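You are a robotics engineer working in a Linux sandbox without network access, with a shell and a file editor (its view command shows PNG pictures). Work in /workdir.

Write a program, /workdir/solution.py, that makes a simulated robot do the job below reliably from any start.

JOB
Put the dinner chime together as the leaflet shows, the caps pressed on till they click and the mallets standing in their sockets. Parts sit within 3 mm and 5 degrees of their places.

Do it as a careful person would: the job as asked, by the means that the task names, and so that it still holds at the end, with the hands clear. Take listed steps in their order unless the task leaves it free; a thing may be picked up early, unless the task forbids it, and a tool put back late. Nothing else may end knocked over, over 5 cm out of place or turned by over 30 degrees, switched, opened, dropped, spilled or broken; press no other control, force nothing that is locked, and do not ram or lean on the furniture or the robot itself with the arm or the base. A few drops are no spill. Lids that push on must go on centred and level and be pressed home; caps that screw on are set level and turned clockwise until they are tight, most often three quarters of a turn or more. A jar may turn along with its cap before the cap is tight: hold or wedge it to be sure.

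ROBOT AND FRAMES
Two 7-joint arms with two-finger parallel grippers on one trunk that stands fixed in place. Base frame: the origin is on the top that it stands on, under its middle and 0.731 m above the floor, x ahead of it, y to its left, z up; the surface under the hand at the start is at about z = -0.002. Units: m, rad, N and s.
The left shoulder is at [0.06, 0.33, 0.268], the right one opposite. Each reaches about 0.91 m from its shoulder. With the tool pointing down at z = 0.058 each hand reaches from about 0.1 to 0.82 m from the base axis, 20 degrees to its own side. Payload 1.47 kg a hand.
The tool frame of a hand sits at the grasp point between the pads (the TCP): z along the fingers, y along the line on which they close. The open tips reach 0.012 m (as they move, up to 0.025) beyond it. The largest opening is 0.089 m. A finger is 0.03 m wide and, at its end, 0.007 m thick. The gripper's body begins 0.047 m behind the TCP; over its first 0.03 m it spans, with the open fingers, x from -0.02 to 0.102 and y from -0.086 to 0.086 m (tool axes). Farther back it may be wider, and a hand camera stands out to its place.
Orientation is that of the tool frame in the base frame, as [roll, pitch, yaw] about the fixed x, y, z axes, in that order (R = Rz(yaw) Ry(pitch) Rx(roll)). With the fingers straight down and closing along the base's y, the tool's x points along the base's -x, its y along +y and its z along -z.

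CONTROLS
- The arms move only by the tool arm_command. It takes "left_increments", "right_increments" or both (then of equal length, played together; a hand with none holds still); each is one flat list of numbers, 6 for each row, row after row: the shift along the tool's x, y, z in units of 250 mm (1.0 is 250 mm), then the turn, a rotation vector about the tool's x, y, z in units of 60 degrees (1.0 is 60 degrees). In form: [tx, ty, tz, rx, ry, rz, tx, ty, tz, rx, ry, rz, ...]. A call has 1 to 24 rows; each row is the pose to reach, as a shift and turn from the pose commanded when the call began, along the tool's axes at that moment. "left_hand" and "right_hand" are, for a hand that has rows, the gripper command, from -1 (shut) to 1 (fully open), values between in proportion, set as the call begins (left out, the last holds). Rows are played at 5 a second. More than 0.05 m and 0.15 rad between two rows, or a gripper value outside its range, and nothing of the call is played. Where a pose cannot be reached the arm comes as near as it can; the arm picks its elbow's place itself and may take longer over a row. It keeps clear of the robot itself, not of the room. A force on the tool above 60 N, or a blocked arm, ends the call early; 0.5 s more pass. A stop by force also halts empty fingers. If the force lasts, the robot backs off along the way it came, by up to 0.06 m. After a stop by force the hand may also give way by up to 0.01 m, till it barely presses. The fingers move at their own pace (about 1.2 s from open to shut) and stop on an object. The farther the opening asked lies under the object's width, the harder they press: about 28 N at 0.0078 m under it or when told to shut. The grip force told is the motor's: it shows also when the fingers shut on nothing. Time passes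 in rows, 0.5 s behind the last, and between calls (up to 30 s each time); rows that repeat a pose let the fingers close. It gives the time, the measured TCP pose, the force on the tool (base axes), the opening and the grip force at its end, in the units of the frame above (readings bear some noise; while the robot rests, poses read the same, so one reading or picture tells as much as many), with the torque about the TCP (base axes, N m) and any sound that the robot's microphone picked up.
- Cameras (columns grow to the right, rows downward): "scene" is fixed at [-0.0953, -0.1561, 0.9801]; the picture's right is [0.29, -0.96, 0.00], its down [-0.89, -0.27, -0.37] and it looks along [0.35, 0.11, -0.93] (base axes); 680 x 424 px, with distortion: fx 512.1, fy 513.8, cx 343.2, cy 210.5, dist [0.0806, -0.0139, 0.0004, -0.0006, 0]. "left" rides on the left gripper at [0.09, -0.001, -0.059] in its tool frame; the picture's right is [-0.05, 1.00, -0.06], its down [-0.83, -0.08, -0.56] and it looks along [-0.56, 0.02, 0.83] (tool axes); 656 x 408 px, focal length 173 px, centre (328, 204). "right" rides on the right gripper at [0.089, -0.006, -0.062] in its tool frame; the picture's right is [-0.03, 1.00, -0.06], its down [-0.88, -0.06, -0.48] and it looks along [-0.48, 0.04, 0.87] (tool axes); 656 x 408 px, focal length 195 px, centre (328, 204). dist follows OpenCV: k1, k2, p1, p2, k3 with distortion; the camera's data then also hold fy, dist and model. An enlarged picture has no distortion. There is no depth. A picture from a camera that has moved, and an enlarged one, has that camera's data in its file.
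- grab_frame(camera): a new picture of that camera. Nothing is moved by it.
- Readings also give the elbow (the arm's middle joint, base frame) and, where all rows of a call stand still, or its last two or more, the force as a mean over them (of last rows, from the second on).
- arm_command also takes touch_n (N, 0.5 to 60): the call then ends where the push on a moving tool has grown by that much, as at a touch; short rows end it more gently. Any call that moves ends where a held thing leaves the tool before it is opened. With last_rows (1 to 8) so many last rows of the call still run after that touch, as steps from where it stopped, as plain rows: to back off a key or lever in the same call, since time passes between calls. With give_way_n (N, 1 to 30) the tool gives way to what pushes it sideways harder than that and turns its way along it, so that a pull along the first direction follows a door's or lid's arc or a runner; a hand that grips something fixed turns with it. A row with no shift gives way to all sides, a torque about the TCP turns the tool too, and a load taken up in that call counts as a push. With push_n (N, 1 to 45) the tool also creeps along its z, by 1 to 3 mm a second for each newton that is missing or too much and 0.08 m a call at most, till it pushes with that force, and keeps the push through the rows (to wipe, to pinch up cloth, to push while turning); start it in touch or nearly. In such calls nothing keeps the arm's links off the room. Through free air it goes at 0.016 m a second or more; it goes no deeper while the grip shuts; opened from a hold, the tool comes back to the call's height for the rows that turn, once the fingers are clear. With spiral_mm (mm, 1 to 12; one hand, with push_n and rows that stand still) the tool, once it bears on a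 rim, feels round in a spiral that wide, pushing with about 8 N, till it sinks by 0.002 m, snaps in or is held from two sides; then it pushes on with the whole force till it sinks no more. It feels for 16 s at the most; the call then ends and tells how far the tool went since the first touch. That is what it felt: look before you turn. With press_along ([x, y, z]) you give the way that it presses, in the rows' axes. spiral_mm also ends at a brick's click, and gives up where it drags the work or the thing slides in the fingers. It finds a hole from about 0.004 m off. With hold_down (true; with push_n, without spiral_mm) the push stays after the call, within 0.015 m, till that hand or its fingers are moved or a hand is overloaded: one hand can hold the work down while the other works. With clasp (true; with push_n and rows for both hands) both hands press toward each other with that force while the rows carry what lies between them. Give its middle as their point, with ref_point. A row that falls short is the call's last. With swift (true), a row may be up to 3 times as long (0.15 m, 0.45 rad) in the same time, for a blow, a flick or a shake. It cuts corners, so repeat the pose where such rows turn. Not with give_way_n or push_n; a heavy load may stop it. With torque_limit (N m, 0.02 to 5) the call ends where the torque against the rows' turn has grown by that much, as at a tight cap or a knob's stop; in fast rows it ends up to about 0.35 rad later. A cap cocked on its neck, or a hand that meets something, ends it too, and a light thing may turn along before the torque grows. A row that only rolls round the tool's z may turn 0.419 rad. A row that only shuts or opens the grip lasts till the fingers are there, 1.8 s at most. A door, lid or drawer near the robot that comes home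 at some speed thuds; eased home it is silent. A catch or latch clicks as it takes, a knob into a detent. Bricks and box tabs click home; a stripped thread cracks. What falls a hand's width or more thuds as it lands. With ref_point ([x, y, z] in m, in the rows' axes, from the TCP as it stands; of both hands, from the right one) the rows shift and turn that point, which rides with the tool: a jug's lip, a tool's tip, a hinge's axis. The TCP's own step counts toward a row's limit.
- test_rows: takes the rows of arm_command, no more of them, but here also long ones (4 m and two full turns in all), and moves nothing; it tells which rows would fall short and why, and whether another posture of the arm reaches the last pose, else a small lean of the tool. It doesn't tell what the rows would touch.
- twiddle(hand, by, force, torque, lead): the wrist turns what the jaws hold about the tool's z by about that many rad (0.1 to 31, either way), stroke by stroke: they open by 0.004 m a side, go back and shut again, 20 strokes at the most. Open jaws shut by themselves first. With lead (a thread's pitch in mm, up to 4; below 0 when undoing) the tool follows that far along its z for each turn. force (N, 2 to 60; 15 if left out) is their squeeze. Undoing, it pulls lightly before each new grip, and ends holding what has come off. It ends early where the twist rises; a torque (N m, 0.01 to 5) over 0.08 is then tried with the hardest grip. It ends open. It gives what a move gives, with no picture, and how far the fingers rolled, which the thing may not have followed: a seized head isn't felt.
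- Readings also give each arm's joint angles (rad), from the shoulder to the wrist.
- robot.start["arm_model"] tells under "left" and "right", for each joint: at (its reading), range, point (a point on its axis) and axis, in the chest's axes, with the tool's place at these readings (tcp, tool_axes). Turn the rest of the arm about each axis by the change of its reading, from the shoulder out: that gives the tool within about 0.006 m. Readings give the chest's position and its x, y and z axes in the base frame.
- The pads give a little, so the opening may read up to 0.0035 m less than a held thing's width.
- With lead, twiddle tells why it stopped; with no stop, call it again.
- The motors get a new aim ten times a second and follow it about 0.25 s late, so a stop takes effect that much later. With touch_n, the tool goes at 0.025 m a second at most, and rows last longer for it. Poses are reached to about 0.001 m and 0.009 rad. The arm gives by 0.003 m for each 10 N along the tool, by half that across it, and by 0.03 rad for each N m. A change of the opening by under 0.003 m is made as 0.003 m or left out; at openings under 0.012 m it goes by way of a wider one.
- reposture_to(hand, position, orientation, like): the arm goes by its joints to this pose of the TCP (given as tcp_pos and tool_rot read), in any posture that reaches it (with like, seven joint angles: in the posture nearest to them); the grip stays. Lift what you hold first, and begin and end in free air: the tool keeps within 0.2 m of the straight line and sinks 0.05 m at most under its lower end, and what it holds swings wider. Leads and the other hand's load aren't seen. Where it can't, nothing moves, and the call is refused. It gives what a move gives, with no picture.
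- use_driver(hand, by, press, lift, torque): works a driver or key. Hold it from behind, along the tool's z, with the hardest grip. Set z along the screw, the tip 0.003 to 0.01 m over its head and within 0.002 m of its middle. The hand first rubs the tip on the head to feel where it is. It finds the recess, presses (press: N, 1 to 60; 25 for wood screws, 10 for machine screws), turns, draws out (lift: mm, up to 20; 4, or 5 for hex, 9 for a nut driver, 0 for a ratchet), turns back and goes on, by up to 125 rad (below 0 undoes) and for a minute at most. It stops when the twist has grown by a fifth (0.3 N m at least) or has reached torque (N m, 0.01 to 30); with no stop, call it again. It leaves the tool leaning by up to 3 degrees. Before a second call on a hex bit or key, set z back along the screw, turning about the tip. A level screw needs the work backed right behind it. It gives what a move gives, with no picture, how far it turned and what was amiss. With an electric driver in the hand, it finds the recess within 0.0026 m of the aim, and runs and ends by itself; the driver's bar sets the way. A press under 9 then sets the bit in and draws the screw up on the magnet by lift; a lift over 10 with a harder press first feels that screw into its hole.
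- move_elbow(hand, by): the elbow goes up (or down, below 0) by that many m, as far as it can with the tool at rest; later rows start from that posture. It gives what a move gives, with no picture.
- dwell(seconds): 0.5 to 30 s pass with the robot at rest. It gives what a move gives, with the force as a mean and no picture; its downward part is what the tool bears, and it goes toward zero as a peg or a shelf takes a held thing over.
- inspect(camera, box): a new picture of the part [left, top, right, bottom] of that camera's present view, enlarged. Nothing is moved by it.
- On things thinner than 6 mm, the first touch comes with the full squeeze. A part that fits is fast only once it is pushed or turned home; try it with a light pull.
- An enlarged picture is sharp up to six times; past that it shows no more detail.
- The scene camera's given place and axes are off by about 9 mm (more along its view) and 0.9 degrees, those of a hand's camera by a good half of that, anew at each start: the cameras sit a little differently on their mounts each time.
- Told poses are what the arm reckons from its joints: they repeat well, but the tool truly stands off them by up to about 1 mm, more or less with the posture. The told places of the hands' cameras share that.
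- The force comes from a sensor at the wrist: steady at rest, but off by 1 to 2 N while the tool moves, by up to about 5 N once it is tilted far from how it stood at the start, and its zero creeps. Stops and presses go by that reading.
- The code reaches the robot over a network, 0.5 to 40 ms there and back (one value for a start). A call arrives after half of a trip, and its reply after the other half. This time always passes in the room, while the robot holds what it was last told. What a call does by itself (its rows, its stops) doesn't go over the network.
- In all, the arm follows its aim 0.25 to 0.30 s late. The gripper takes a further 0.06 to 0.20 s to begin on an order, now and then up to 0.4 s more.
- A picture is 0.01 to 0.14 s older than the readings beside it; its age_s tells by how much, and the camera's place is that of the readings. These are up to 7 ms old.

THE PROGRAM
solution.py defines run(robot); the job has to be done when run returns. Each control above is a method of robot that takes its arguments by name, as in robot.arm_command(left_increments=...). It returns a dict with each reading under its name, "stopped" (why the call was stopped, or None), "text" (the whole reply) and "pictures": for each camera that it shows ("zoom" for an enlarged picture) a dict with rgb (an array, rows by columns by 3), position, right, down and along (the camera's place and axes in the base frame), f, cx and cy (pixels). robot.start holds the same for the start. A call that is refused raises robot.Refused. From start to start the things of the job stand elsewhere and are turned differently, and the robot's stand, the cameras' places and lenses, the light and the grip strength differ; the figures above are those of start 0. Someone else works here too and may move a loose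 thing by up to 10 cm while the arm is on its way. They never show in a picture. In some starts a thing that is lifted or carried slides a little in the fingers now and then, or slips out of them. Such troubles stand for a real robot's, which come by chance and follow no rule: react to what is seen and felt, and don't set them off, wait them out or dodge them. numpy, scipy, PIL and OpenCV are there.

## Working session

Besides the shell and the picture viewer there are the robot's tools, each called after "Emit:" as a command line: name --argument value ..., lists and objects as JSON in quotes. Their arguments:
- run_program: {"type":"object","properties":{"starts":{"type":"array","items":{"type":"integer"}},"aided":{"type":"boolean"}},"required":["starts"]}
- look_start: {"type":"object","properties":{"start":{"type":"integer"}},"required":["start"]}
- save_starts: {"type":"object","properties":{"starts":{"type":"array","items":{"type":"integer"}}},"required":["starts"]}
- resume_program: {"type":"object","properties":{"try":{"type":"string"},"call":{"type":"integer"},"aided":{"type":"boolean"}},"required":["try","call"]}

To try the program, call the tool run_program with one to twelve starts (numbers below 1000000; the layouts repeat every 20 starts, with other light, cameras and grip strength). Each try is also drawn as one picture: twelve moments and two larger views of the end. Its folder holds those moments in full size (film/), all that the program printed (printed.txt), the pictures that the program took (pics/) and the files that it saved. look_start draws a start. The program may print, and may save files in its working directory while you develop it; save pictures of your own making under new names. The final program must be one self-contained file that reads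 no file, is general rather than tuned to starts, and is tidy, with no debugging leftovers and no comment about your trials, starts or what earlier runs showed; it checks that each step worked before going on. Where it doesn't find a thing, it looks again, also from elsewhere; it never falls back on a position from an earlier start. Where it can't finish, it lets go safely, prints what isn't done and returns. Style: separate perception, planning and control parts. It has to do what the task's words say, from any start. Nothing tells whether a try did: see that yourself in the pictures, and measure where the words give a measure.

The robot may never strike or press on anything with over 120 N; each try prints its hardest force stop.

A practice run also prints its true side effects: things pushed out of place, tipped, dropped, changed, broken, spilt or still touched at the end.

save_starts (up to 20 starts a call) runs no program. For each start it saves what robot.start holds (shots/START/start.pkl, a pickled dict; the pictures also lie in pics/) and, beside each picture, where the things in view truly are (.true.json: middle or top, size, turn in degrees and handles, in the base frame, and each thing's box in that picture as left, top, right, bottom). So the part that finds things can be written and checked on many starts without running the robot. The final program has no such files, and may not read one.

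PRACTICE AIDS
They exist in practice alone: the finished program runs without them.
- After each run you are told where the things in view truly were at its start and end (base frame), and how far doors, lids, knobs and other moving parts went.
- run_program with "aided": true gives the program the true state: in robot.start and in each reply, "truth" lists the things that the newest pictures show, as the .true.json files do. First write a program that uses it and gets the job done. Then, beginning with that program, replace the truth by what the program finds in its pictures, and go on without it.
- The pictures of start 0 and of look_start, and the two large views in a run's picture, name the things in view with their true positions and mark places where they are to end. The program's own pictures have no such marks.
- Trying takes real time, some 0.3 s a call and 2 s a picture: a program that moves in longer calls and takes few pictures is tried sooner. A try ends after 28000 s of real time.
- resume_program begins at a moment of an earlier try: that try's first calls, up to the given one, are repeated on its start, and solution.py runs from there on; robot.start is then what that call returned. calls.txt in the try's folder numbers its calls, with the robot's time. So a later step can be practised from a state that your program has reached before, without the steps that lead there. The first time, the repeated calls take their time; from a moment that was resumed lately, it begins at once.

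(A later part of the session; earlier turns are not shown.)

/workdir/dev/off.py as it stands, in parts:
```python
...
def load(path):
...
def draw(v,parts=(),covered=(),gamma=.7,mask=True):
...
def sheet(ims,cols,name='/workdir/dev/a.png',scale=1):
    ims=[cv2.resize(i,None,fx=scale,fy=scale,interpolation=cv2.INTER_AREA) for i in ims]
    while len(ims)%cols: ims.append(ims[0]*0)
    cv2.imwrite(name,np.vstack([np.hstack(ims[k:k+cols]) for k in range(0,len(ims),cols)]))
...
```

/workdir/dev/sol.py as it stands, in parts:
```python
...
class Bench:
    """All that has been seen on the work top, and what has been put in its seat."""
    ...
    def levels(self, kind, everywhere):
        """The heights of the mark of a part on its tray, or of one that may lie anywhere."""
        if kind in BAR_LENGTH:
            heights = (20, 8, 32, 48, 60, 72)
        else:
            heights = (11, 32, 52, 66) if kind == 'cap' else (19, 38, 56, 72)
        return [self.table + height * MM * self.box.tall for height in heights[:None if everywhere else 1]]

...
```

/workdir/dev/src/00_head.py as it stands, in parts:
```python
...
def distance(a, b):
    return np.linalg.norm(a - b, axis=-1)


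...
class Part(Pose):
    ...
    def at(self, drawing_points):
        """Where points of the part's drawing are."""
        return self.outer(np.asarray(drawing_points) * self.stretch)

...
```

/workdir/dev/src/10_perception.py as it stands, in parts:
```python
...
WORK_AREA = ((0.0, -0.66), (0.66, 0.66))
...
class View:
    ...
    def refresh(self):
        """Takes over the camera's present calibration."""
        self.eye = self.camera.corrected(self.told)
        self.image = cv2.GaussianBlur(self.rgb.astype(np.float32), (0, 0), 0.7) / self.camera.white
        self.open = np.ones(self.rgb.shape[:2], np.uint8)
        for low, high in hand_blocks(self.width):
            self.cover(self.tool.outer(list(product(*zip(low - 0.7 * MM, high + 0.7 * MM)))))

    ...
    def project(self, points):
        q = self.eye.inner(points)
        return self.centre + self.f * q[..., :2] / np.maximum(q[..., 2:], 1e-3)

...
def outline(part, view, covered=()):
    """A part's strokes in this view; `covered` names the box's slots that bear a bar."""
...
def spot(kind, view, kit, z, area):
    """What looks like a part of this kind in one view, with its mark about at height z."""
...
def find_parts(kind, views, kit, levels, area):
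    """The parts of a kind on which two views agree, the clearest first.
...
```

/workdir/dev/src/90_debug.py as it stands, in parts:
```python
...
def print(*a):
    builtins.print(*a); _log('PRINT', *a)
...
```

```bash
def nearest_seating(seat, box, part):
    """The pose in its seat to which a part comes by the least turn."""
    level = swing(part.R[:, 2], box.R[:, 2]) @ part.R
    spin = bearing(seat.part(box).R.T @ level[:, 0])
    return seat.part(box, np.round(spin / np.pi) * np.pi if seat in BAR_SEATS else spin)


def settled_in_grip(part, point, tool):
    """A part in the tool frame, after the pads have centred it at this point and squared it."""
    load, point = tool.seeing(part), tool.inner(point)
    if part.kind in BAR_LENGTH:
        square = swing(load.R[:, 1], EY * np.sign(load.R[1, 1]))
    else:
        square = swing(load.R[:, 2], unit(load.R[:, 2] * (1, 0, 1)))
    return Pose(point * (1, 0, 1), square).carrying(load.shifted(-point))


E
cat > src/40_control.py <<'E'
# =============================================================================
# Control: one arm
# =============================================================================

class Setback(Exception):
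    """A step has not worked out; another go at it may."""


class Arm:
    """Moves one arm, keeps its readings and takes its camera's pictures."""

    def __init__(self, robot, side):
        self.robot, self.side = robot, side
        self.outward = 1 if side == 'left' else -1
        self.clicked = False
        self.load = None
        self.take(robot.start)
        self.aim = self.tool
        self.camera = Camera(robot.start['pictures'][side], self.tool)
        chest = Pose(np.array(robot.start['chest position']), np.transpose(robot.start['chest axes']))
        self.linkage = Linkage(robot.start['arm_model'][side], chest)
        self.rest = Pose(self.linkage.shoulder + (0.26, 0.07 * self.outward, 0.04),
                         pointing(70 * DEG * self.outward))

    def take(self, reply):
        def reading(name):
            return np.array(reply[f'{self.side}_{name}'], float)

        self.tool = Pose(reading('tcp_pos'), Rotation.from_euler('xyz', reading('tool_rot')).as_matrix())
        self.width, self.joints = float(reading('width')), reading('joint angles')
        self.force = reading('contact_force')
        self.clicked |= any(sound in str(reply.get('heard')) for sound in ('snap', 'click'))

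    def rows(self, poses):
        """These poses as the rows of a call."""
        rows = [np.zeros(6)]
        for pose in map(self.aim.seeing, poses):
            spin = turn_of(pose.R)
            spin = min((spin, spin - 2 * np.pi * unit(spin)), key=lambda s: distance(s, rows[-1][3:] * 60 * DEG))
            rows.append(np.r_[pose.p / 0.25, spin / (60 * DEG)])
        return {f'{self.side}_increments': np.ravel(rows[1:]).tolist()}

    def reaches(self, poses):
        some = [poses[k] for k in np.unique(np.linspace(0, len(poses) - 1, 24).round().astype(int))]
        try:
            return 'every row is in reach' in self.robot.test_rows(**self.rows(some))['text']
        except self.robot.Refused:
            return False

    def play(self, poses, **options):
        """Plays the rows that lead through these poses and comes to rest; False if it is stopped."""
        steps = [step for a, b in zip([self.aim] + poses, poses) for step in between(a, b, 0.04, 0.14)]
        steps += steps[-1:] * 2
        for k in range(0, len(steps), 20):
            reply = self.robot.arm_command(**self.rows(steps[k:k + 20]), **options)
            self.take(reply)
            if reply['stopped']:
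                self.aim = self.tool
                return False
            self.aim = steps[k:k + 20][-1]
        return True

    def move(self, *poses):
        """Goes through free air, and keeps what it takes to be commanded in step with the readings."""
        for _ in range(3):
            arrived = self.play(list(poses))
            self.check_load()
            if not arrived:
                raise Setback(f'the {self.side} arm was stopped on its way')
            shift, spin = self.tool.p - self.aim.p, turn_of(self.tool.R @ self.aim.R.T)
            if np.linalg.norm(shift) < 2 * MM and np.linalg.norm(spin) < 0.015:
                self.aim = Pose(self.aim.p + 0.3 * shift, turn(0.3 * spin) @ self.aim.R)
                return
            self.aim, poses = self.tool, poses[-1:]
        raise Setback(f'the {self.side} arm did not get to its pose')

    def feel(self, shift, force):
        """Goes straight on by `shift`, or till it meets this force; True if it met it."""
        start, way = self.aim, unit(shift)
        met = not self.play([start.shifted(shift)], touch_n=force)
        if met:
            self.aim = start.shifted(way * ((self.tool.p - start.p) @ way))
        return met

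    def open_to(self, opening):
        if abs(opening - self.width) > 1 * MM:
            self.play([self.aim], **{f'{self.side}_hand': float(2 * opening / MAX_OPENING - 1)})

    def check_load(self):
        if self.load and abs(self.width - self.load.girth + 1 * MM) > 3 * MM:
            kind, self.load = self.load.kind, None
            raise Setback(f'the fingers do not hold the {kind} part')

    def look(self, points=None, margin=0.0):
        """A new view; one enlarged to these points and a margin round them, if any are given."""
        if points is None:
            picture = self.robot.grab_frame(camera=self.side)['pictures'][self.side]
        else:
            points = np.concatenate([np.reshape(points, (-1, 3)) + margin * way for way in (*compass(4), UP, -UP)])
            box = self.camera.window(self.tool, points)
            picture = self.robot.inspect(camera=self.side, box=box)['pictures']['zoom']
        return View(picture, self.camera, self.tool, self.width)

    def skin(self):
        """Points all over the hand and its load, in the tool frame."""
        return np.concatenate([*hand_skin(self.width), self.load.skin[::7] if self.load else NO_POINTS])

    def route_to(self, goal, room):
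        return route(self.linkage, self.aim, self.joints, goal, room, self.skin())

    def choose(self, ways, costs, room):
        """The index of the cheapest of some short ways that is in reach, with the route to its start."""
        for index in np.argsort(costs)[:30]:
            if costs[index] < 250:
                way_there = self.route_to(ways[index][0], room)
                if self.reaches(way_there + ways[index][1:]):
                    return index, way_there
        raise Setback(f'the {self.side} arm finds no pose in reach')

    def unwind(self):
        """Takes up the resting pose with the elbow up and the wrist within its range."""
        position = [float(x) for x in self.rest.p]
        orientation = Rotation.from_matrix(self.rest.R).as_euler('xyz').tolist()
        like = self.linkage.postures([self.rest])[0][0].tolist()
        self.take(self.robot.reposture_to(hand=self.side, position=position, orientation=orientation, like=like))
        self.aim = self.tool


# =============================================================================
# Control: looking about
# =============================================================================

# Views of the box for calibration: reach, heading (to the arm's own side) and tilt.
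CALIBRATION_VIEWS = ((0.25, 10, 0), (0.24, 25, 25), (0.25, 50, -20), (0.23, 85, 28),
                     (0.25, 110, -20), (0.20, 140, 8), (0.27, 175, 0))
# Stations for surveying an arm's side: the place looked at (x, y to that side) and the heading.
FIRST_STATIONS = ((0.30, 0.17, 140), (0.36, 0.38, 95), (0.24, 0.29, 55))
FURTHER_STATIONS = ((0.20, 0.08, 90), (0.38, 0.05, 60), (0.44, 0.28, 90), (0.34, 0.50, 110), (0.22, 0.42, 160))


class Scout:
    """Takes the cameras where they are needed, and keeps the bench up to date."""

    def __init__(self, arms, bench):
        self.arms, self.bench = arms, bench
        self.wide_views = []

    def call(self, arm):
        """Makes room for this arm, or for none, by sending the others to rest."""
        for other in self.arms:
            if other is not arm and distance(other.aim.p, other.rest.p) > 0.01:
                other.move(*other.route_to(other.rest, self.bench.room()))
        return arm

    def arm_at(self, point):
        return self.call(min(self.arms, key=lambda arm: distance(arm.linkage.shoulder, point)))

    def tour(self, arm, poses):
        """Takes the arm to each of these poses that is in its reach, and yields there."""
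        self.call(arm)
        room = self.bench.room()
        for pose in poses:
            way = arm.route_to(pose, room)
            if arm.reaches(way):
                arm.move(*way)
                yield pose

    def stations(self, arm, stations):
        return self.tour(arm, [vantage(arm.camera, np.array([x, y * arm.outward, 0]), 0.33,
                                       heading * DEG * arm.outward, 10 * DEG) for x, y, heading in stations])

    def stereo(self, arm, points, margin, reach):
        """Two enlarged views of these points from above, a hand's breadth apart."""
        room, middle = self.bench.room(), (points.min(0) + points.max(0)) / 2
        ways, costs = [], []
        for heading, tilt, more in product(range(0, 360, 20), (8, -8, -24), (0, 0.06)):
            pose = vantage(arm.camera, middle, reach + more, heading * DEG, tilt * DEG)
            ways.append([pose.shifted(sign * 0.3 * (reach + more) * pose.R[:, 1]) for sign in (1, -1)])
            costs.append((8 - tilt) / 8 + 40 * more)
        for poses in zip(*ways):
            costs = costs + room.crowding(poses, arm.width) + arm.linkage.strain(poses, arm.joints) / 2
        index, way_there = arm.choose(ways, costs, room)
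        views = []
        for way in (way_there, ways[index][1:]):
            arm.move(*way)
            views.append(arm.look(points, margin))
        return views

    def get_bearings(self):
        """Calibrates the cameras on the box, and finds the parts and what stands round them."""
        self.wide_views = []
        for arm in self.arms:
            arm.camera.balance(arm.look())
        self.seek_box()
        self.calibrate()
        for arm in reversed(self.arms):
            self.survey(arm, FIRST_STATIONS, False, self.wide_views)
        for view in self.wide_views:
            view.refresh()
        self.bench.clutter = clutter(self.wide_views, self.bench.table, self.bench.box)

    def seek_box(self):
        """Finds the box roughly, wherever it stands."""
        for arm, stations in product(sorted(self.arms, key=lambda arm: not arm.load),
                                     (FURTHER_STATIONS[1::-1], FIRST_STATIONS)):
            for _ in self.stations(arm, stations):
                box = find_box(arm.look(), self.bench.box, self.bench.covered)
                if box:
                    self.bench.box = box
                    return
        raise Setback('the box is not to be seen')

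    def calibrate(self):
        """Fits the errors of both cameras, and the box's size and height, to views from all round."""
        box, views, hints = self.bench.box, [], []
        for arm in self.arms:
            poses = [vantage(arm.camera, box.p, reach, heading * DEG * arm.outward, tilt * DEG)
                     for reach, heading, tilt in CALIBRATION_VIEWS]
            for pose in self.tour(arm, poses):
                view = arm.look(box.skin[::50], 0.015)
                hint = find_box(view)
                if hint:
                    views.append(view)
                    hints.append(hint)
                if pose in (poses[0], poses[2]):
                    self.wide_views.append(arm.look())
        cameras = [arm.camera for arm in self.arms]
        if any(sum(view.camera is camera for view in views) < 4 for camera in cameras):
            raise Setback('too few views show the box')
        box = fit(hints[0], views, (0.02, 0.02, 0.02, 0, 0, 0.1, 0.1, 0), (2 * MM, 2 * MM, 1 * MM),
                  cameras=cameras, hints=hints)
        if box.match < 0.8:
            raise Setback('the views of the box do not agree')
        self.bench.box = box

    def find(self, kind, views, levels, area):
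        """The loose parts of a kind in these views."""
        seated = [seat.part(self.bench.box) for seat in self.bench.filled if seat.kind == kind]
        return [part for part in find_parts(kind, views, self.bench.box, levels, area)
                if all(distance(part.mark, other.mark) > 0.01 for other in seated)]

    def survey(self, arm, stations, everywhere, wide_views=None):
        """Looks over an arm's side of the bench for the loose parts and the trays' woodwork."""
        bench = self.bench
        (near, _), (far, side) = WORK_AREA
        area = tuple(zip((near, far), sorted((-0.12 * arm.outward, side * arm.outward))))
        views = []
        for _ in self.stations(arm, stations):
            below = (arm.tool.outer(arm.camera.mount.p) * (1, 1, 0) + (0.3, 0.28 * arm.outward, 0)) / 2
            views.append(arm.look(below + 0.25 * compass(8)))
            if wide_views is not None:
                wide_views.append(arm.look())

        def inside(points):
            return ((points[..., :2] > area[0]) & (points[..., :2] < area[1])).all(-1)

        found = []
        for kind in ('mallet', 'cap', *BAR_LENGTH):
            if kind not in bench.covered:
                found += self.find(kind, views, bench.levels(kind, everywhere), area)
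            if kind == 'mallet' and found and not bench.filled:
                bench.box = replace(bench.box, tall=found[0].tall)
        bench.loose = found + [part for part in bench.loose if part.mark[1] * arm.outward < 0
                               and all(distance(part.mark, other.mark) > 0.012 for other in found)]
        wood = tray_woodwork(views, bench.table, bench.box.tall, area)
        for part in (bench.box, *found):
            margin = 0.02 if part is bench.box else 4 * MM
            wood = wood[np.isinf(cKDTree(part.skin[:, :2]).query(wood[:, :2], distance_upper_bound=margin)[0])]
        bench.woodwork = np.concatenate([bench.woodwork[~inside(bench.woodwork)], wood])

    def examine(self, rough):
        """Measures a part from close by; None if it is no longer about where it was seen."""
        arm = self.arm_at(rough.mark)
        arm.open_to(0.03)
        views = self.stereo(arm, rough.skin[::20], 0.025, 0.17 if rough.kind == 'cap' else 0.2)
        self.bench.loose.remove(rough)
        area = (rough.mark[:2] - 0.05, rough.mark[:2] + 0.05)
        for part in self.find(rough.kind, views, [rough.mark[2]], area):
            if distance(part.mark, rough.mark) < 0.015:
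                self.bench.loose.append(part)
                return part
        return None

    def locate(self, kind):
        """A loose part of this kind, freshly measured. It is sought ever farther till it is found."""
        arms = self.arms if kind in BAR_LENGTH else self.arms[::-1]
        searches = [None, (arms[0], FIRST_STATIONS, False)]
        searches += [(arm, stations, True) for stations, arm in product((FURTHER_STATIONS, FIRST_STATIONS), arms)]
        for search in searches:
            if search:
                self.survey(*search)
            known = sorted((part for part in self.bench.loose if part.kind == kind), key=lambda part: -part.match)
            for rough in known[:3 if search else 1]:
                part = self.examine(rough)
                if part:
                    return part
        raise Setback('it is not to be found')

    def track_box(self, views, hidden_by=()):
        """Updates the box's place from these views; False if they don't show it about where it was."""
        bench = self.bench
        upright = [seat.part(bench.box) for seat in bench.filled if seat not in BAR_SEATS]
        views = [view.without((*hidden_by, *upright)) for view in views]
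        box = fit(bench.box, views, (2 * MM, 2 * MM, 0, 0, 0, 1 * DEG, 0, 0), covered=bench.covered)
        if box.match > 0.55:
            bench.box = box
        return box.match > 0.55

    def view_box(self, arm):
        """Two views of the box from above, which also tell anew where it stands."""
        bench = self.bench
        for _ in range(3):
            parts = [bench.box, *(seat.part(bench.box) for seat in bench.filled)]
            views = self.stereo(self.call(arm), np.concatenate([part.skin[::50] for part in parts]), 0.015, 0.26)
            if self.track_box(views):
                return views
            self.seek_box()
        raise Setback('the box is not to be seen clearly')

    def audit(self, arm):
        """Looks whether the parts are in their seats, and strikes off those that are not."""
        bench = self.bench
        views = self.view_box(arm)
        parts = {seat: seat.part(bench.box) for seat in bench.filled}
        for seat, part in parts.items():
            others = [parts[other] for other in parts if other is not seat and other not in BAR_SEATS]
            if not sits(part, [view.without(others) for view in views]):
                bench.filled.remove(seat)


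# =============================================================================
# Control: the job
# =============================================================================

class Assembly:
    """Takes the parts to their seats in the leaflet's order."""

    def __init__(self, robot):
        self.troubles = (Setback, robot.Refused)
        self.arms = [Arm(robot, side) for side in ('left', 'right')]
        self.bench = Bench([(0, 0)] + [arm.linkage.shoulder[:2] for arm in self.arms])
        self.scout = Scout(self.arms, self.bench)
        self.clicked = []
        self.failed_grips = []
        self.taken_at = None

    def undone(self):
        missing = [f'{seat.name} is not in its place' for seat in BAR_SEATS + CAP_SEATS + MALLET_SEATS
                   if seat not in self.bench.filled]
        return missing + [f'{seat.name} has not clicked' for seat in CAP_SEATS
                          if seat in self.bench.filled and seat not in self.clicked]

    def work(self):
        for arm in sorted(self.arms, key=lambda arm: -arm.aim.p[1] * arm.outward):
            arm.unwind()
        self.persist('getting the bearings', 3, self.scout.get_bearings)
        left, right = self.arms
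        for seats, arm in ((BAR_SEATS, left), (CAP_SEATS, right), (MALLET_SEATS, right)):
            for _ in range(3):
                for seat in seats:
                    if seat not in self.bench.filled:
                        self.persist(f'fitting {seat.name}', 6, self.fit_part, seat)
                    if seat in CAP_SEATS and seat not in self.clicked:
                        self.persist(f'pressing {seat.name}', 3, self.press, arm, seat)
                self.persist('checking the chime', 3, self.scout.audit, arm)
                if all(seat in self.bench.filled for seat in seats):
                    break

    def persist(self, what, goes, step, *arguments):
        """Has so many goes at a step, and frees the hands after each that fails."""
        for _ in range(goes):
            try:
                return step(*arguments)
            except self.troubles as trouble:
                print(f'While {what}: {trouble}.')
                self.free_hands()
        raise Setback(f'{what} has failed {goes} times')

    def free_hands(self):
        """Puts what a hand still holds back where it was taken."""
        for arm in self.arms:
            try:
                if arm.load:
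                    arm.move(*arm.route_to(self.taken_at.shifted(UP * 0.03), self.bench.room()))
                    self.set_down(arm, 0.035)
            except self.troubles:
                if arm.load:
                    self.set_down(arm, arm.aim.p[2])

    def fit_part(self, seat):
        part = self.scout.locate(seat.kind)
        for _ in range(4):
            if part.kind != 'cap' or stands(part):
                break
            self.tip_over(part)
            part = self.scout.locate(seat.kind)
        else:
            raise Setback('the cap will not stand')
        arm = self.scout.arm_at(part.mark)
        self.pick(arm, part, seatings(seat, self.bench.box)[::2 if seat in MALLET_SEATS else 1])
        self.insert(arm, seat)

    def pick(self, arm, part, goals):
        """Takes a part with a grip that also serves to put it down in one of the poses `goals`."""
        room = self.bench.room(taking=part)
        options = grips(part)
        costs = grip_costs(options, part, goals, room, arm.linkage, arm.joints, self.failed_grips)
        ways = [[grip.tool.shifted(UP * 0.04), grip.tool] for grip in options]
        index, way_there = arm.choose(ways, costs, room)
        grip = options[index]
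        arm.open_to(grip.opening)
        self.failed_grips.append(grip)
        self.come_down(arm, way_there)
        seen = fit(part, [arm.look(part.skin[::20], 0.015)], (2 * MM, 2 * MM, 0, 0, 0, 2 * DEG, 0, 0))
        if seen.match < 0.55 or distance(seen.mark, part.mark) > 2.5 * MM:
            self.failed_grips.pop()
            raise Setback('it is no longer where it was seen')
        start = arm.aim
        arm.feel(grip.tool.p - start.p, 4)
        if arm.tool.p[2] - grip.tool.p[2] > 2 * MM:
            arm.move(start)
            raise Setback('the hand met something on its way down')
        arm.open_to(0)
        arm.load, arm.pinch = settled_in_grip(part, grip.point, arm.tool), arm.tool.inner(grip.point) * (1, 0, 1)
        self.taken_at = arm.aim
        try:
            arm.check_load()
        except Setback:
            arm.open_to(grip.opening)
            arm.move(start)
            raise
        arm.play([arm.aim.shifted(UP * 4 * MM), arm.aim.shifted(UP * 0.012), arm.aim.shifted(UP * 0.025)])
        arm.check_load()
        self.bench.loose.remove(part)
        self.failed_grips.pop()

    def come_down(self, arm, way):
        """Follows a route, and feels its way down the end of it, where unseen things might stand."""
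        goal = way[-1]
        safe = min(way[-2].p[2], self.bench.table + 0.13)
        if safe < goal.p[2] + 5 * MM:
            arm.move(*way)
            return
        above = goal.shifted(UP * (safe - goal.p[2]))
        arm.move(*way[:-1], above)
        if arm.feel(goal.p - arm.aim.p, 5):
            arm.move(above)
            raise Setback('the hand met something on its way down')

    def carry_over(self, arm, seat):
        """Carries the load to a little above its seat."""
        box, room = self.bench.box, self.bench.room()
        poses = [tool_for(arm.load, goal) for goal in seatings(seat, box)]
        costs = room.crowding(poses, release_opening(arm.load)) + arm.linkage.strain(poses, arm.joints)
        height = seat.entry * MM * box.tall + 0.014
        _, way = arm.choose([[pose.shifted(UP * height), pose] for pose in poses], costs, room)
        self.come_down(arm, way)

    def line_up(self, arm, seat):
        """Looks at the load and the box till the one hangs over its seat on the other.

        Gives the tool pose in which the load would be home.
        """
        for _ in range(5):
            held, box = arm.tool.carrying(arm.load), self.bench.box
            entry = seat.entry * MM * box.tall
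            close = arm.look(np.vstack([held.skin[::20], box.at(seat.place) + UP * entry]), 0.012)
            held = held_part(held, close, Pose(arm.tool.outer(arm.pinch), arm.tool.R))
            if held.match < 0.5:
                raise Setback('the part is not to be made out in the fingers')
            arm.load = arm.tool.seeing(held)
            if not self.scout.track_box([arm.look(box.skin[::50], 0.01), close], [held]):
                self.scout.view_box(arm)
                self.carry_over(arm, seat)
                continue
            home = tool_for(arm.load, nearest_seating(seat, self.bench.box, held))
            above = home.shifted(UP * (entry + 0.014))
            if distance(above.outer(arm.load.skin[::20]), held.skin[::20]).max() < 3 * MM:
                return home
            arm.move(above)
        raise Setback('the part does not line up with its seat')

    def insert(self, arm, seat):
        """Lowers the load into its seat. Where it lands on the pin or rim instead, it tries just beside."""
        self.carry_over(arm, seat)
        arm.clicked = False
        for along, across in ((0, 0), (0, 0), (1.5, 0), (-1.5, 0), (0, 1.5), (0, -1.5), (3, 0), (-3, 0)):
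            home = self.line_up(arm, seat)
            above, entry = arm.aim, seat.entry * MM * self.bench.box.tall
            sideways = unit(home.R[:, 1] * (1, 1, 0))
            home = home.shifted((across * sideways + along * np.cross(UP, sideways)) * MM)
            arm.move(home.shifted(UP * (entry + 4 * MM)))
            for force in (5, 8):
                arm.feel(UP * (home.p[2] - 3 * MM - arm.aim.p[2]), force)
                arm.check_load()
                if abs(arm.tool.p[2] - home.p[2]) < min(0.4 * entry, 5 * MM):
                    self.bench.filled.append(seat)
                    self.clicked = [other for other in self.clicked if other is not seat] + [seat] * arm.clicked
                    self.let_go(arm)
                    return
            arm.move(above)
        raise Setback('the part does not go down')

    def let_go(self, arm):
        part, arm.load = arm.load, None
        arm.open_to(release_opening(part))
        back = -arm.aim.R[:, 2]
        arm.move(arm.aim.shifted(back * 0.012), arm.aim.shifted(back * (0.07 if part.kind == 'mallet' else 0.03)))

    def set_down(self, arm, drop):
        """Lowers the load till it touches, and leaves it there as a loose part."""
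        arm.feel(-UP * drop, 4)
        self.bench.loose.append(arm.tool.carrying(replace(arm.load, match=2.0)))
        self.let_go(arm)

    def tip_over(self, cap):
        """Takes a cap that lies or stands on its head, and sets it down tipped onto its next face."""
        arm = self.scout.arm_at(cap.p)
        self.pick(arm, cap, [])
        room = self.bench.room()
        poses, costs = tipped_poses(arm.load, cap, room)
        costs = costs + room.crowding(poses, release_opening(cap)) + arm.linkage.strain(poses, arm.joints)
        _, way = arm.choose([[pose.shifted(UP * 0.025), pose] for pose in poses], costs, room)
        self.come_down(arm, way)
        self.set_down(arm, 0.04)

    def press(self, arm, seat):
        """Presses a cap with the shut fingers, harder and harder till it clicks."""
        self.scout.call(arm)
        room, cap = self.bench.room(), seat.part(self.bench.box)
        top = cap.at((0, 0, CAP[-1][0])) + UP * (finger_reach(0) + 2 * MM)
        poses = [Pose(top, pointing(heading * DEG)) for heading in range(0, 360, 15)]
        costs = room.crowding(poses, 0) + arm.linkage.strain(poses, arm.joints)
        _, way = arm.choose([[pose.shifted(UP * 0.014), pose] for pose in poses], costs, room)
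        arm.move(*way)
        arm.open_to(0)
        above, unloaded, arm.clicked = arm.aim, arm.force, False
        if arm.feel(-UP * 0.02, 4):
            touching = arm.aim
            for _ in range(16):
                push = arm.force - unloaded
                if arm.clicked or push[2] > 50:
                    break
                if not arm.play([arm.aim.shifted(push * (0.2, 0.2, 0) * MM - UP * 2 * MM)]):
                    break
            arm.play(between(arm.aim, touching, 5 * MM, 1))
        arm.move(above)
        if not arm.clicked:
            self.scout.audit(arm)
            raise Setback('it did not click')
        self.clicked.append(seat)


def run(robot):
    job = Assembly(robot)
    try:
        job.work()
    except job.troubles as trouble:
        print(f'Stopping: {trouble}.')
    try:
        job.free_hands()
        job.scout.call(None)
    except job.troubles as trouble:
        print(f'While clearing the hands away: {trouble}.')
    undone = job.undone()
    print('Not done: ' + '; '.join(undone) + '.' if undone else 'The chime is put together.')
E
python - <<'E'
s=open('/workdir/dev/src/30_planning.py').read()
s=s.replace('''def release_opening(part):''','''def grip_costs(options, part, goals, room, linkage, joints, failed):
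    """What each grip costs, with putting the part down in the best of the poses `goals`.

    Grips cost more the more they are like one that has failed.
    """
    poses = [grip.tool for grip in options]
    costs = np.array([grip.cost for grip in options]) + linkage.strain(poses, joints)
    for opening in {grip.opening for grip in options}:
        some = [k for k, grip in enumerate(options) if grip.opening == opening]
        costs[some] += room.crowding([poses[k] for k in some], opening)
    corners = lattice((-0.015, -0.02, -0.03), (0.015, 0.02, 0.025), 1)
    for grip in failed:
        apart = np.array([distance(pose.outer(corners), grip.tool.outer(corners)).mean() for pose in poses])
        costs += 12 * np.exp(-apart / 0.012)
    if goals:
        onward = np.full(len(options), 200.0)
        for k in np.argsort(costs)[:40]:
            ends = [tool_for(poses[k].seeing(part), goal) for goal in goals]
            onward[k] = min(200, *(room.crowding(ends, release_opening(part)) + linkage.strain(ends, joints)))
        costs += onward
    return costs


def tipped_poses(load, cap, room):
    """Tool poses that set a held cap down tipped over, on clear spots near where it lay, with their costs."""
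    floor = room.coarse.heights.min()
    spots = level_grid(cap.p[:2] - 0.15, cap.p[:2] + 0.15, floor + 0.012, 0.02).reshape(-1, 3)
    costs = 15 * distance(spots, cap.p)
    for relief in (room.coarse, room.rough, room.posts):
        costs += [(relief.depths(Pose(spot, np.eye(3)), [-0.01 * UP], (0.02, 0.028, 0.036)) > 0) @ (100, 5, 2)
                  for spot in spots]
    choices = list(product(np.argsort(costs)[:16], (pointing(h * DEG, 60 * DEG) for h in range(0, 360, 20))))
    return [Pose(spots[k] - R @ load.p, R) for k, R in choices], costs[[k for k, _ in choices]]


def release_opening(part):''')
open('/workdir/dev/src/30_planning.py','w').write(s)
s=open('/workdir/dev/src/10_perception.py').read()
s=s.replace('''    def project(self, points):''','''    def without(self, parts):
        """This view, with what lies behind these parts marked as hidden."""
        view = copy(self)
        view.open = self.open.copy()
        for part in parts:
            for piece in np.array_split(part.skin[::5], 4 if part.kind == 'mallet' else 1):
                view.cover(piece + 1 * MM * unit(piece - piece.mean(0)))
        return view

    def project(self, points):''')
s=s.rstrip('\n')+'''


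def held_part(part, view, pinch):
    """A part in the fingers. It may have slid between the pads, or turned about the frame `pinch`."""
    return fit(part, [view], (4 * MM, 0.4 * MM, 1.5 * MM, 0.4 * DEG, 3 * DEG, 0.4 * DEG, 0, 0),
               (5 * MM, 2.5 * MM, 1.2 * MM, 0.8 * MM), frame=pinch)


def sits(part, views):
    """Whether the views show a part in this pose."""
    if part.kind == 'mallet':
        seen = fit(part, views, (0, 0, 3 * MM, 2 * DEG, 2 * DEG, 0, 0, 0), (6 * MM, 3 * MM, 1 * MM))
    else:
        seen = fit(part, views, (2 * MM, 2 * MM, 2 * MM, 1 * DEG, 1 * DEG, 1 * DEG, 0, 0))
    return seen.match > 0.5 and distance(seen.p, part.p) < 3 * MM and seen.R[2, 2] > np.cos(5 * DEG)


'''
open('/workdir/dev/src/10_perception.py','w').write(s)
s=open('/workdir/dev/src/00_head.py').read()
s=s.replace("from dataclasses import","from copy import copy\nfrom dataclasses import")
open('/workdir/dev/src/00_head.py','w').write(s)
E
cat > src/90_debug.py <<'E'


# ---- development layer (never part of the final file) ----
import pickle, time, traceback, builtins
np.set_printoptions(suppress=True, linewidth=200, precision=1)
_LOG = open('log.txt', 'w'); _VIEWS = []; _STATE = dict(truth=None, clock=0, calls=0)
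def _log(*a):
    builtins.print(f"{_STATE['clock']:6.1f} c{_STATE['calls']} v{len(_VIEWS)-1}", *a, file=_LOG, flush=True)
def print(*a):
    builtins.print(*a); _log('PRINT', *a)
class _Robot:
    def __init__(s, r): s.r = r; s.start = r.start; s.Refused = r.Refused
    def __getattr__(s, n):
        def call(**k):
            _STATE['calls'] += 1
            try: r = getattr(s.r, n)(**k)
            except s.r.Refused as e:
                _log('REFUSED', n, e); raise
            _STATE['clock'] = r.get('clock', _STATE['clock'])
            if r.get('truth') and n in ('inspect', 'grab_frame'): _STATE['truth'] = r['truth']
            if n == 'test_rows' and 'every row' not in r['text']: _log('  short:', r['text'][:160].replace('\n', ' '))
            odd = {x: r[x] for x in r if x == 'heard' or 'reach' in x and n != 'test_rows'}
            if r['stopped'] and not ('touch_n' in k and 'touch' in r['stopped']) or odd: _log('  reply', r['stopped'], odd)
            return r
        return call
def _err(p):
    if p is None: return 'None'
    s = f'{p.kind} m{p.match:.2f} at{p.p*1000}'
    name = {'box': 'chime box', 'cap': 'bar cap', 'mallet': 'chime mallet'}.get(p.kind, p.kind + ' spot tone bar')
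    T = [t for t in _STATE['truth'] or [] if t['name'] == name]
    tilt = np.degrees(np.arccos(np.clip(p.R[2, 2], -1, 1)))
    if not T: return s + f' tilt{tilt:.1f}'
    c = p.at((0, 0, {'box': -9.5, 'cap': 0, 'mallet': 80}.get(p.kind, -4)))
    t = min(T, key=lambda t: distance(c, t['centre']))
    s += f" err{(c - t['centre'])*1000} tilt{tilt:.1f}/{t.get('tilt')}"
    if p.kind not in ('cap', 'mallet'): s += f" dyaw{(np.degrees(bearing(p.R[:, 0])) - t['yaw'] + 45) % 90 - 45:.1f}"
    if p.kind == 'mallet': s += f" tall{p.tall:.3f}/{t['size'][2]/.16:.3f}"
    return s
def _wrap(owner, name, after):
    g = owner if isinstance(owner, dict) else None
    f = g[name] if g else getattr(owner, name)
    def w(*a, **k):
        r = f(*a, **k); after(r, *a, **k); return r
    g.__setitem__(name, w) if g else setattr(owner, name, w)
def _pose(p):
    lean = swing(-UP, p.R[:, 2])
    return f'{p.p*1000} h{np.degrees(bearing(-lean.T @ p.R[:, 0])):.0f} tilt{np.degrees(np.arcsin(p.R[2, 0])):.0f} roll{np.degrees(np.arcsin(p.R[2, 1])):.0f}'
def _keep(v, arm, *a, **k):
    _VIEWS.append(dict(side=arm.side, rgb=cv2.imencode('.png', v.rgb)[1], told=(v.told.p, v.told.R), f=v.f, centre=v.centre, tool=(v.tool.p, v.tool.R),
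                       width=v.width, truth=_STATE['truth'], load=arm.load and vars(arm.load), pinch=getattr(arm, 'pinch', None), joints=arm.joints,
                       box=_JOB[0].bench.box and vars(_JOB[0].bench.box), filled=[s.name for s in _JOB[0].bench.filled]))
_JOB = []
_wrap(Assembly, '__init__', lambda r, s, *a: _JOB.append(s))
_wrap(Arm, 'look', _keep)
_wrap(Arm, 'choose', lambda r, s, ways, costs, room: _log(' choose', s.side, f'cost{costs[r[0]]:.1f} rank{int((costs < costs[r[0]]).sum())}', _pose(ways[r[0]][-1]), f'top{r[1][0].p[2]*1000:.0f} q{s.joints}'))
_wrap(Arm, 'feel', lambda r, s, shift, force: _log('  feel', r, f'of{shift[2]*1000:.1f} z{s.tool.p[2]*1000:.1f} w{s.width*1000:.1f} F{s.force}'))
_wrap(Scout, 'calibrate', lambda r, s: _log('cal', _err(s.bench.box), f'wide{s.bench.box.wide:.4f}', [a.camera.error * 1000 for a in s.arms]))
_wrap(Scout, 'seek_box', lambda r, s: _log('seek', _err(s.bench.box)))
_wrap(Scout, 'survey', lambda r, s, arm, *a: [_log('survey', arm.side, _err(p)) for p in s.bench.loose if p.p[1] * arm.outward > -0.12])
_wrap(Scout, 'examine', lambda r, *a: _log('examine', _err(r)))
_wrap(Scout, 'track_box', lambda r, s, *a: _log(' track', r, _err(s.bench.box)))
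_wrap(globals(), 'held_part', lambda r, p, v, *a: _log(' held', _err(r), 'moved', (r.p - p.p) @ v.tool.R * 1000, turn_of(r.R @ p.R.T) @ v.tool.R / DEG, f'w{v.width*1000:.1f}/{p.girth*1000:.1f}'))
_wrap(globals(), 'fit', lambda r, *a, **k: _STATE.__setitem__('fit', r))
_wrap(globals(), 'sits', lambda r, p, *a: _log(' sits', r, _err(_STATE['fit']), 'off', (_STATE['fit'].p - p.p) * 1000))
_wrap(Assembly, 'pick', lambda r, *a: _log(' picked; hover fit', _err(_STATE['fit'])))
_wrap(Assembly, 'insert', lambda r, s, arm, seat: _log('SEATED', seat.name))
_wrap(Arm, 'play', lambda r, s, *a, **k: np.linalg.norm(s.force) > 9 and _log('   force', s.force, s.tool.p * 1000))
_run = run
def run(robot):
    t0 = time.process_time()
    try: _run(_Robot(robot))
    except Exception: print(traceback.format_exc()[-900:])
    job = _JOB[0]
    print(f"clock {_STATE['clock']:.0f} calls {_STATE['calls']} views {len(_VIEWS)} cpu {time.process_time()-t0:.0f}")
    pickle.dump(dict(views=_VIEWS, cams={a.side: dict(mount=(a.camera.told_mount.p, a.camera.told_mount.R), f=a.camera.f, error=a.camera.error, white=a.camera.white) for a in job.arms},
                     clutter=job.bench.clutter.astype(np.float32), wood=job.bench.woodwork.astype(np.float32)), open('dump.pkl', 'wb'))
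E
cat > build.sh <<'E'
#!/bin/sh
# build.sh [final]
cd /workdir/dev
if [ "$1" = final ]; then cat src/[0-8]*.py > ../solution.py; else cat src/*.py > ../solution.py; fi
python -m py_compile ../solution.py && wc -l ../solution.py; rm -rf ../__pycache__
E
chmod +x build.sh; ./build.sh; df -h /workdir | tail -1
cat > t4.py <<'E'
from off import *
st=pickle.load(open('../shots/0/start.pkl','rb'))
class R: start=st; Refused=KeyError
job=Assembly(R)
d=pickle.load(open('../runs/007_start0/rec.pkl','rb'))
for a in job.arms:
    es=[e['read'][a.side] for e in d['log'] if 'read' in e and e['side']==a.side][::2]
    P=[Pose(np.array(r[a.side+'_tcp_pos']),Rotation.from_euler('xyz',r[a.side+'_tool_rot']).as_matrix()) for r in es]
    t0=time.time(); q,m=a.linkage.postures(P); print(time.time()-t0, a.linkage.postures([a.rest])[0])
    for r,x,y in zip(es,q,m): print(np.array(r[a.side+'_joint angles']),x,round(y,4))
for s in (1,):
    cal,kit=pickle.load(open(f'cal{s}.pkl','rb'))
    d,cams,views=load(f'../runs/007_start{s}/rec.pkl')
    for k,c in cams.items(): c.error,c.white=cal[k]
    for v in views: v.refresh()
    b=job.bench; b.box=kit
    for kind in ('mallet','cap',*BAR_LENGTH):
        t0=time.time()
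        vs=[v for v in views if v.tag=='side' and v.side==('left' if kind in BAR_LENGTH else 'right')]
        f=find_parts(kind,vs,kit,b.levels(kind,False),WORK_AREA); b.loose+=f
        print(kind,[(p.p,round(p.match,2),round(p.R[2,2],1)) for p in f],round(time.time()-t0,1))
    for p,seat in ((b.loose[0],MALLET_SEATS[0]),(b.loose[2],CAP_SEATS[0]),(b.loose[-1],BAR_SEATS[3])):
        t0=time.time(); a=job.arms[int(p.p[1]<0)]
        room=b.room(p); o=grips(p); c=grip_costs(o,p,seatings(seat,kit),room,a.linkage,a.joints,[]); g=o[c.argmin()]; t1=time.time()
        w=a.route_to(g.tool,room)
        print(p.kind,len(o),np.sort(c)[:5],g.tool.p,g.tool.R[:,2],len(w),round(t1-t0,1),round(time.time()-t1,2))
E
python t4.py
```

```text
1740 ../solution.py
/dev/vda        252G  1.9G   80G   3% /
0.008571386337280273 [[-0.263 -0.73   0.     2.428 -0.     1.444 -2.183]]
[ 0.585 -0.468 -0.466  2.206 -0.051  1.573 -2.512] [ 0.006 -0.409  0.     2.206  0.113  1.581 -2.709] 0.0
[ 0.864 -0.229 -0.007  2.075 -0.003  1.295 -2.201] [ 0.854 -0.23   0.     2.077  0.     1.294 -2.204] 0.0
[ 0.852 -0.035  0.009  2.126  0.002  1.051 -2.11 ] [ 0.861 -0.036  0.     2.125  0.002  1.053 -2.11 ] 0.0
[ 0.38  -0.199  0.555  2.206  0.112  1.107  0.702] [ 0.971 -0.169  0.     2.209 -0.005  1.102  0.799] 0.0
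[ 0.246 -0.819  0.192  2.649  0.164  1.22  -0.188] [ 0.491 -0.804  0.     2.653  0.005  1.207 -0.033] 0.0
[ 0.436 -0.77  -0.689  2.482 -0.211  1.377 -1.782] [-0.432 -0.564  0.     2.48   0.216  1.381 -2.238] 0.0
0.0072422027587890625 [[-0.263 -0.73   0.     2.428  0.     1.443 -2.183]]
[ 0.969 -0.602 -0.737  2.203 -0.202  1.599 -2.327] [ 0.009 -0.407  0.     2.205  0.113  1.579 -2.707] 0.0
[ 1.281 -0.248 -0.38   2.073 -0.093  1.3   -2.115] [ 0.855 -0.228  0.     2.075  0.004  1.297 -2.198] 0.0
[ 0.998 -0.456 -0.552  2.698  0.278  0.724 -1.463] [ 0.446 -0.383  0.     2.675  0.591  0.819 -1.7  ] 0.0
[ 0.693  0.15   0.302  1.881 -0.178  1.44  -0.347] [ 0.977  0.143  0.     1.884 -0.14   1.433 -0.379] 0.0
[ 0.473 -0.806  0.017  2.658  0.019  1.203 -0.04 ] [ 0.495 -0.806  0.     2.656  0.004  1.205 -0.026] 0.0
mallet [(array([ 0.3  , -0.274,  0.019]), 0.89, np.float64(-0.0)), (array([ 0.3  , -0.329,  0.019]), 0.89, np.float64(-0.0)), (array([ 0.449, -0.33 ,  0.019]), 0.78, np.float64(-0.0))] 0.5
cap [(array([ 0.453, -0.237,  0.016]), 0.91, np.float64(0.0))] 0.8
red [(array([0.366, 0.414, 0.022]), 1.0, np.float64(1.0))] 0.3
yellow [(array([0.383, 0.304, 0.023]), 1.0, np.float64(1.0))] 0.3
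green [(array([0.372, 0.348, 0.022]), 1.0, np.float64(1.0))] 0.4
blue [(array([0.39 , 0.237, 0.023]), 1.0, np.float64(1.0))] 0.3
mallet 240 [ 9.649  9.946 10.06  11.599 11.703] [ 0.412 -0.276  0.039] [-0.47   0.006 -0.883] 35 0.8 0.01
mallet 240 [42.548 43.302 43.387 44.26  45.027] [ 0.384 -0.323  0.039] [ 0.477 -0.304 -0.825] 12 0.7 0.01
blue 72 [3.952 5.952 6.477 6.494 7.425] [0.39  0.237 0.037] [-0.001  0.023 -1.   ] 29 0.4 0.01
```

```bash
cd /workdir/dev; cat > t5.py <<'E'
from off import *
ims=[]
for s in (0,1,2,3,4,7,8,9):
    cal,kit=pickle.load(open(f'cal{s}.pkl','rb'))
    d,cams,views=load(f'../runs/007_start{s}/rec.pkl')
    for k,c in cams.items(): c.error,c.white=cal[k]
    for v in views: v.refresh()
    b=Bench([(0,0)]); b.box=kit
    vs=[v for v in views if v.tag=='side' and v.side=='right']
    T=[np.array(t['centre']) for t in d['truth'] if t['name']=='bar cap']
    S=[spot('cap',v,kit,b.levels('cap',False)[0],WORK_AREA) for v in vs]
    print(s,[[(round(p.match,2),int(min(distance(p.p,t) for t in T)*1000)) for p in x] for x in S])
    f=find_parts('cap',vs,kit,b.levels('cap',False),WORK_AREA)
    print('   ',[(round(p.match,2),int(min(distance(p.p,t) for t in T)*1000),round(float(p.R[2,2]))) for p in f], [round(p.match,2) for p in find_parts('mallet',vs,kit,b.levels('mallet',False),WORK_AREA)])
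    for v,x in zip(vs,S):
        im=cv2.copyMakeBorder(draw(v),100,100,100,100,0)
        for t in T:
            u,w=np.clip(v.project(t).round().astype(int),-50,(700,450))+100
            c=cv2.resize(im[w-20:w+20,u-20:u+20],None,fx=4,fy=4,interpolation=cv2.INTER_CUBIC)
            for p in f:
                for q in ((v.project(p.at(outline(p,v)[0][0]))+100-(u-20,w-20)+.5)*4).astype(int):
                    if q.min()>=0 and q.max()<160: c[q[1],q[0]]=(0,255,0)
            ims.append(c)
sheet(ims,8)
E
python t5.py
```

```text
0 [[(1.0, 3), (0.78, 3), (0.61, 216), (0.51, 274), (0.61, 160), (1.0, 3), (0.61, 106), (0.68, 3)], [(0.95, 4), (0.81, 3), (0.81, 3), (0.51, 204), (0.53, 148), (0.53, 91), (0.64, 8), (0.41, 202), (0.49, 274), (0.54, 143)]]
    [(0.97, 0, 1), (0.94, 0, 0), (0.84, 1, 0)] [0.91, 0.9]
1 [[(1.0, 2), (0.72, 9), (0.81, 3), (0.45, 9), (0.55, 246)], [(0.8, 2), (0.55, 210), (0.56, 209), (0.64, 9), (0.59, 225), (0.53, 8), (0.39, 111), (0.54, 177), (0.56, 253)]]
    [(0.91, 4, 0)] [0.89, 0.89, 0.78]
2 [[(1.0, 2), (1.0, 4), (0.51, 175), (1.0, 3), (0.62, 118), (1.0, 2)], [(1.0, 2), (0.97, 3), (0.97, 3), (0.66, 105), (1.0, 2), (0.5, 162), (0.35, 166), (0.5, 181), (0.51, 249), (0.39, 213), (0.68, 57)]]
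    [(1.0, 3, 1), (1.0, 3, 1), (0.99, 3, 1), (0.97, 3, 1)] [0.92, 0.92]
3 [[(1.0, 3), (0.47, 183), (1.0, 3), (1.0, 2), (0.49, 6)], [(0.99, 3), (0.95, 3), (0.95, 2), (1.0, 3), (0.57, 169), (0.6, 226), (0.33, 191), (0.51, 201)]]
    [(1.0, 1, 1), (0.99, 1, 1), (0.98, 0, 1), (0.97, 1, 1)] [0.93, 0.87]
4 [[(0.65, 160), (1.0, 2), (1.0, 2), (0.97, 2), (0.64, 184), (0.66, 218), (0.95, 2)], [(0.57, 208), (0.6, 173), (1.0, 2), (0.88, 3), (1.0, 2), (0.6, 150), (0.86, 2), (0.64, 143), (0.65, 337), (0.59, 83), (0.53, 192)]]
    [(1.0, 0, 1), (1.0, 0, 1), (0.92, 0, 1), (0.9, 2, 0)] [0.92, 0.91]
7 [[(0.42, 8), (0.49, 7), (0.96, 0), (0.5, 253), (0.86, 1), (0.46, 197)], [(1.0, 3), (0.7, 0), (1.0, 4), (0.79, 1), (0.59, 243), (0.64, 139), (0.7, 96), (0.61, 190), (0.64, 392), (0.49, 322)]]
    [(1.0, 2, 1), (0.9, 4, 0), (0.88, 2, 0)] [0.85, 0.85]
8 [[(0.62, 221), (0.96, 3), (0.81, 3), (0.65, 197), (0.81, 3), (0.65, 181), (0.8, 3), (0.62, 228), (0.41, 209)], [(0.59, 172), (0.61, 189), (1.0, 3), (0.94, 3), (0.65, 217), (0.66, 253), (0.62, 4), (0.56, 4), (0.57, 275), (0.55, 208), (0.61, 101)]]
    [(0.94, 0, 1), (0.91, 0, 1), (0.84, 1, 0)] [0.93, 0.91]
9 [[(0.91, 3), (0.65, 211), (0.84, 3), (0.99, 2), (0.91, 2), (0.66, 191), (0.66, 185), (0.57, 124)], [(0.8, 3), (0.7, 186), (0.72, 2), (0.59, 178), (1.0, 2), (0.8, 2), (0.65, 210), (0.62, 244), (0.44, 332), (0.59, 184)]]
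    [(0.99, 1, 1), (0.94, 2, 0), (0.88, 1, 0), (0.86, 1, 0)] [0.91, 0.91]
```

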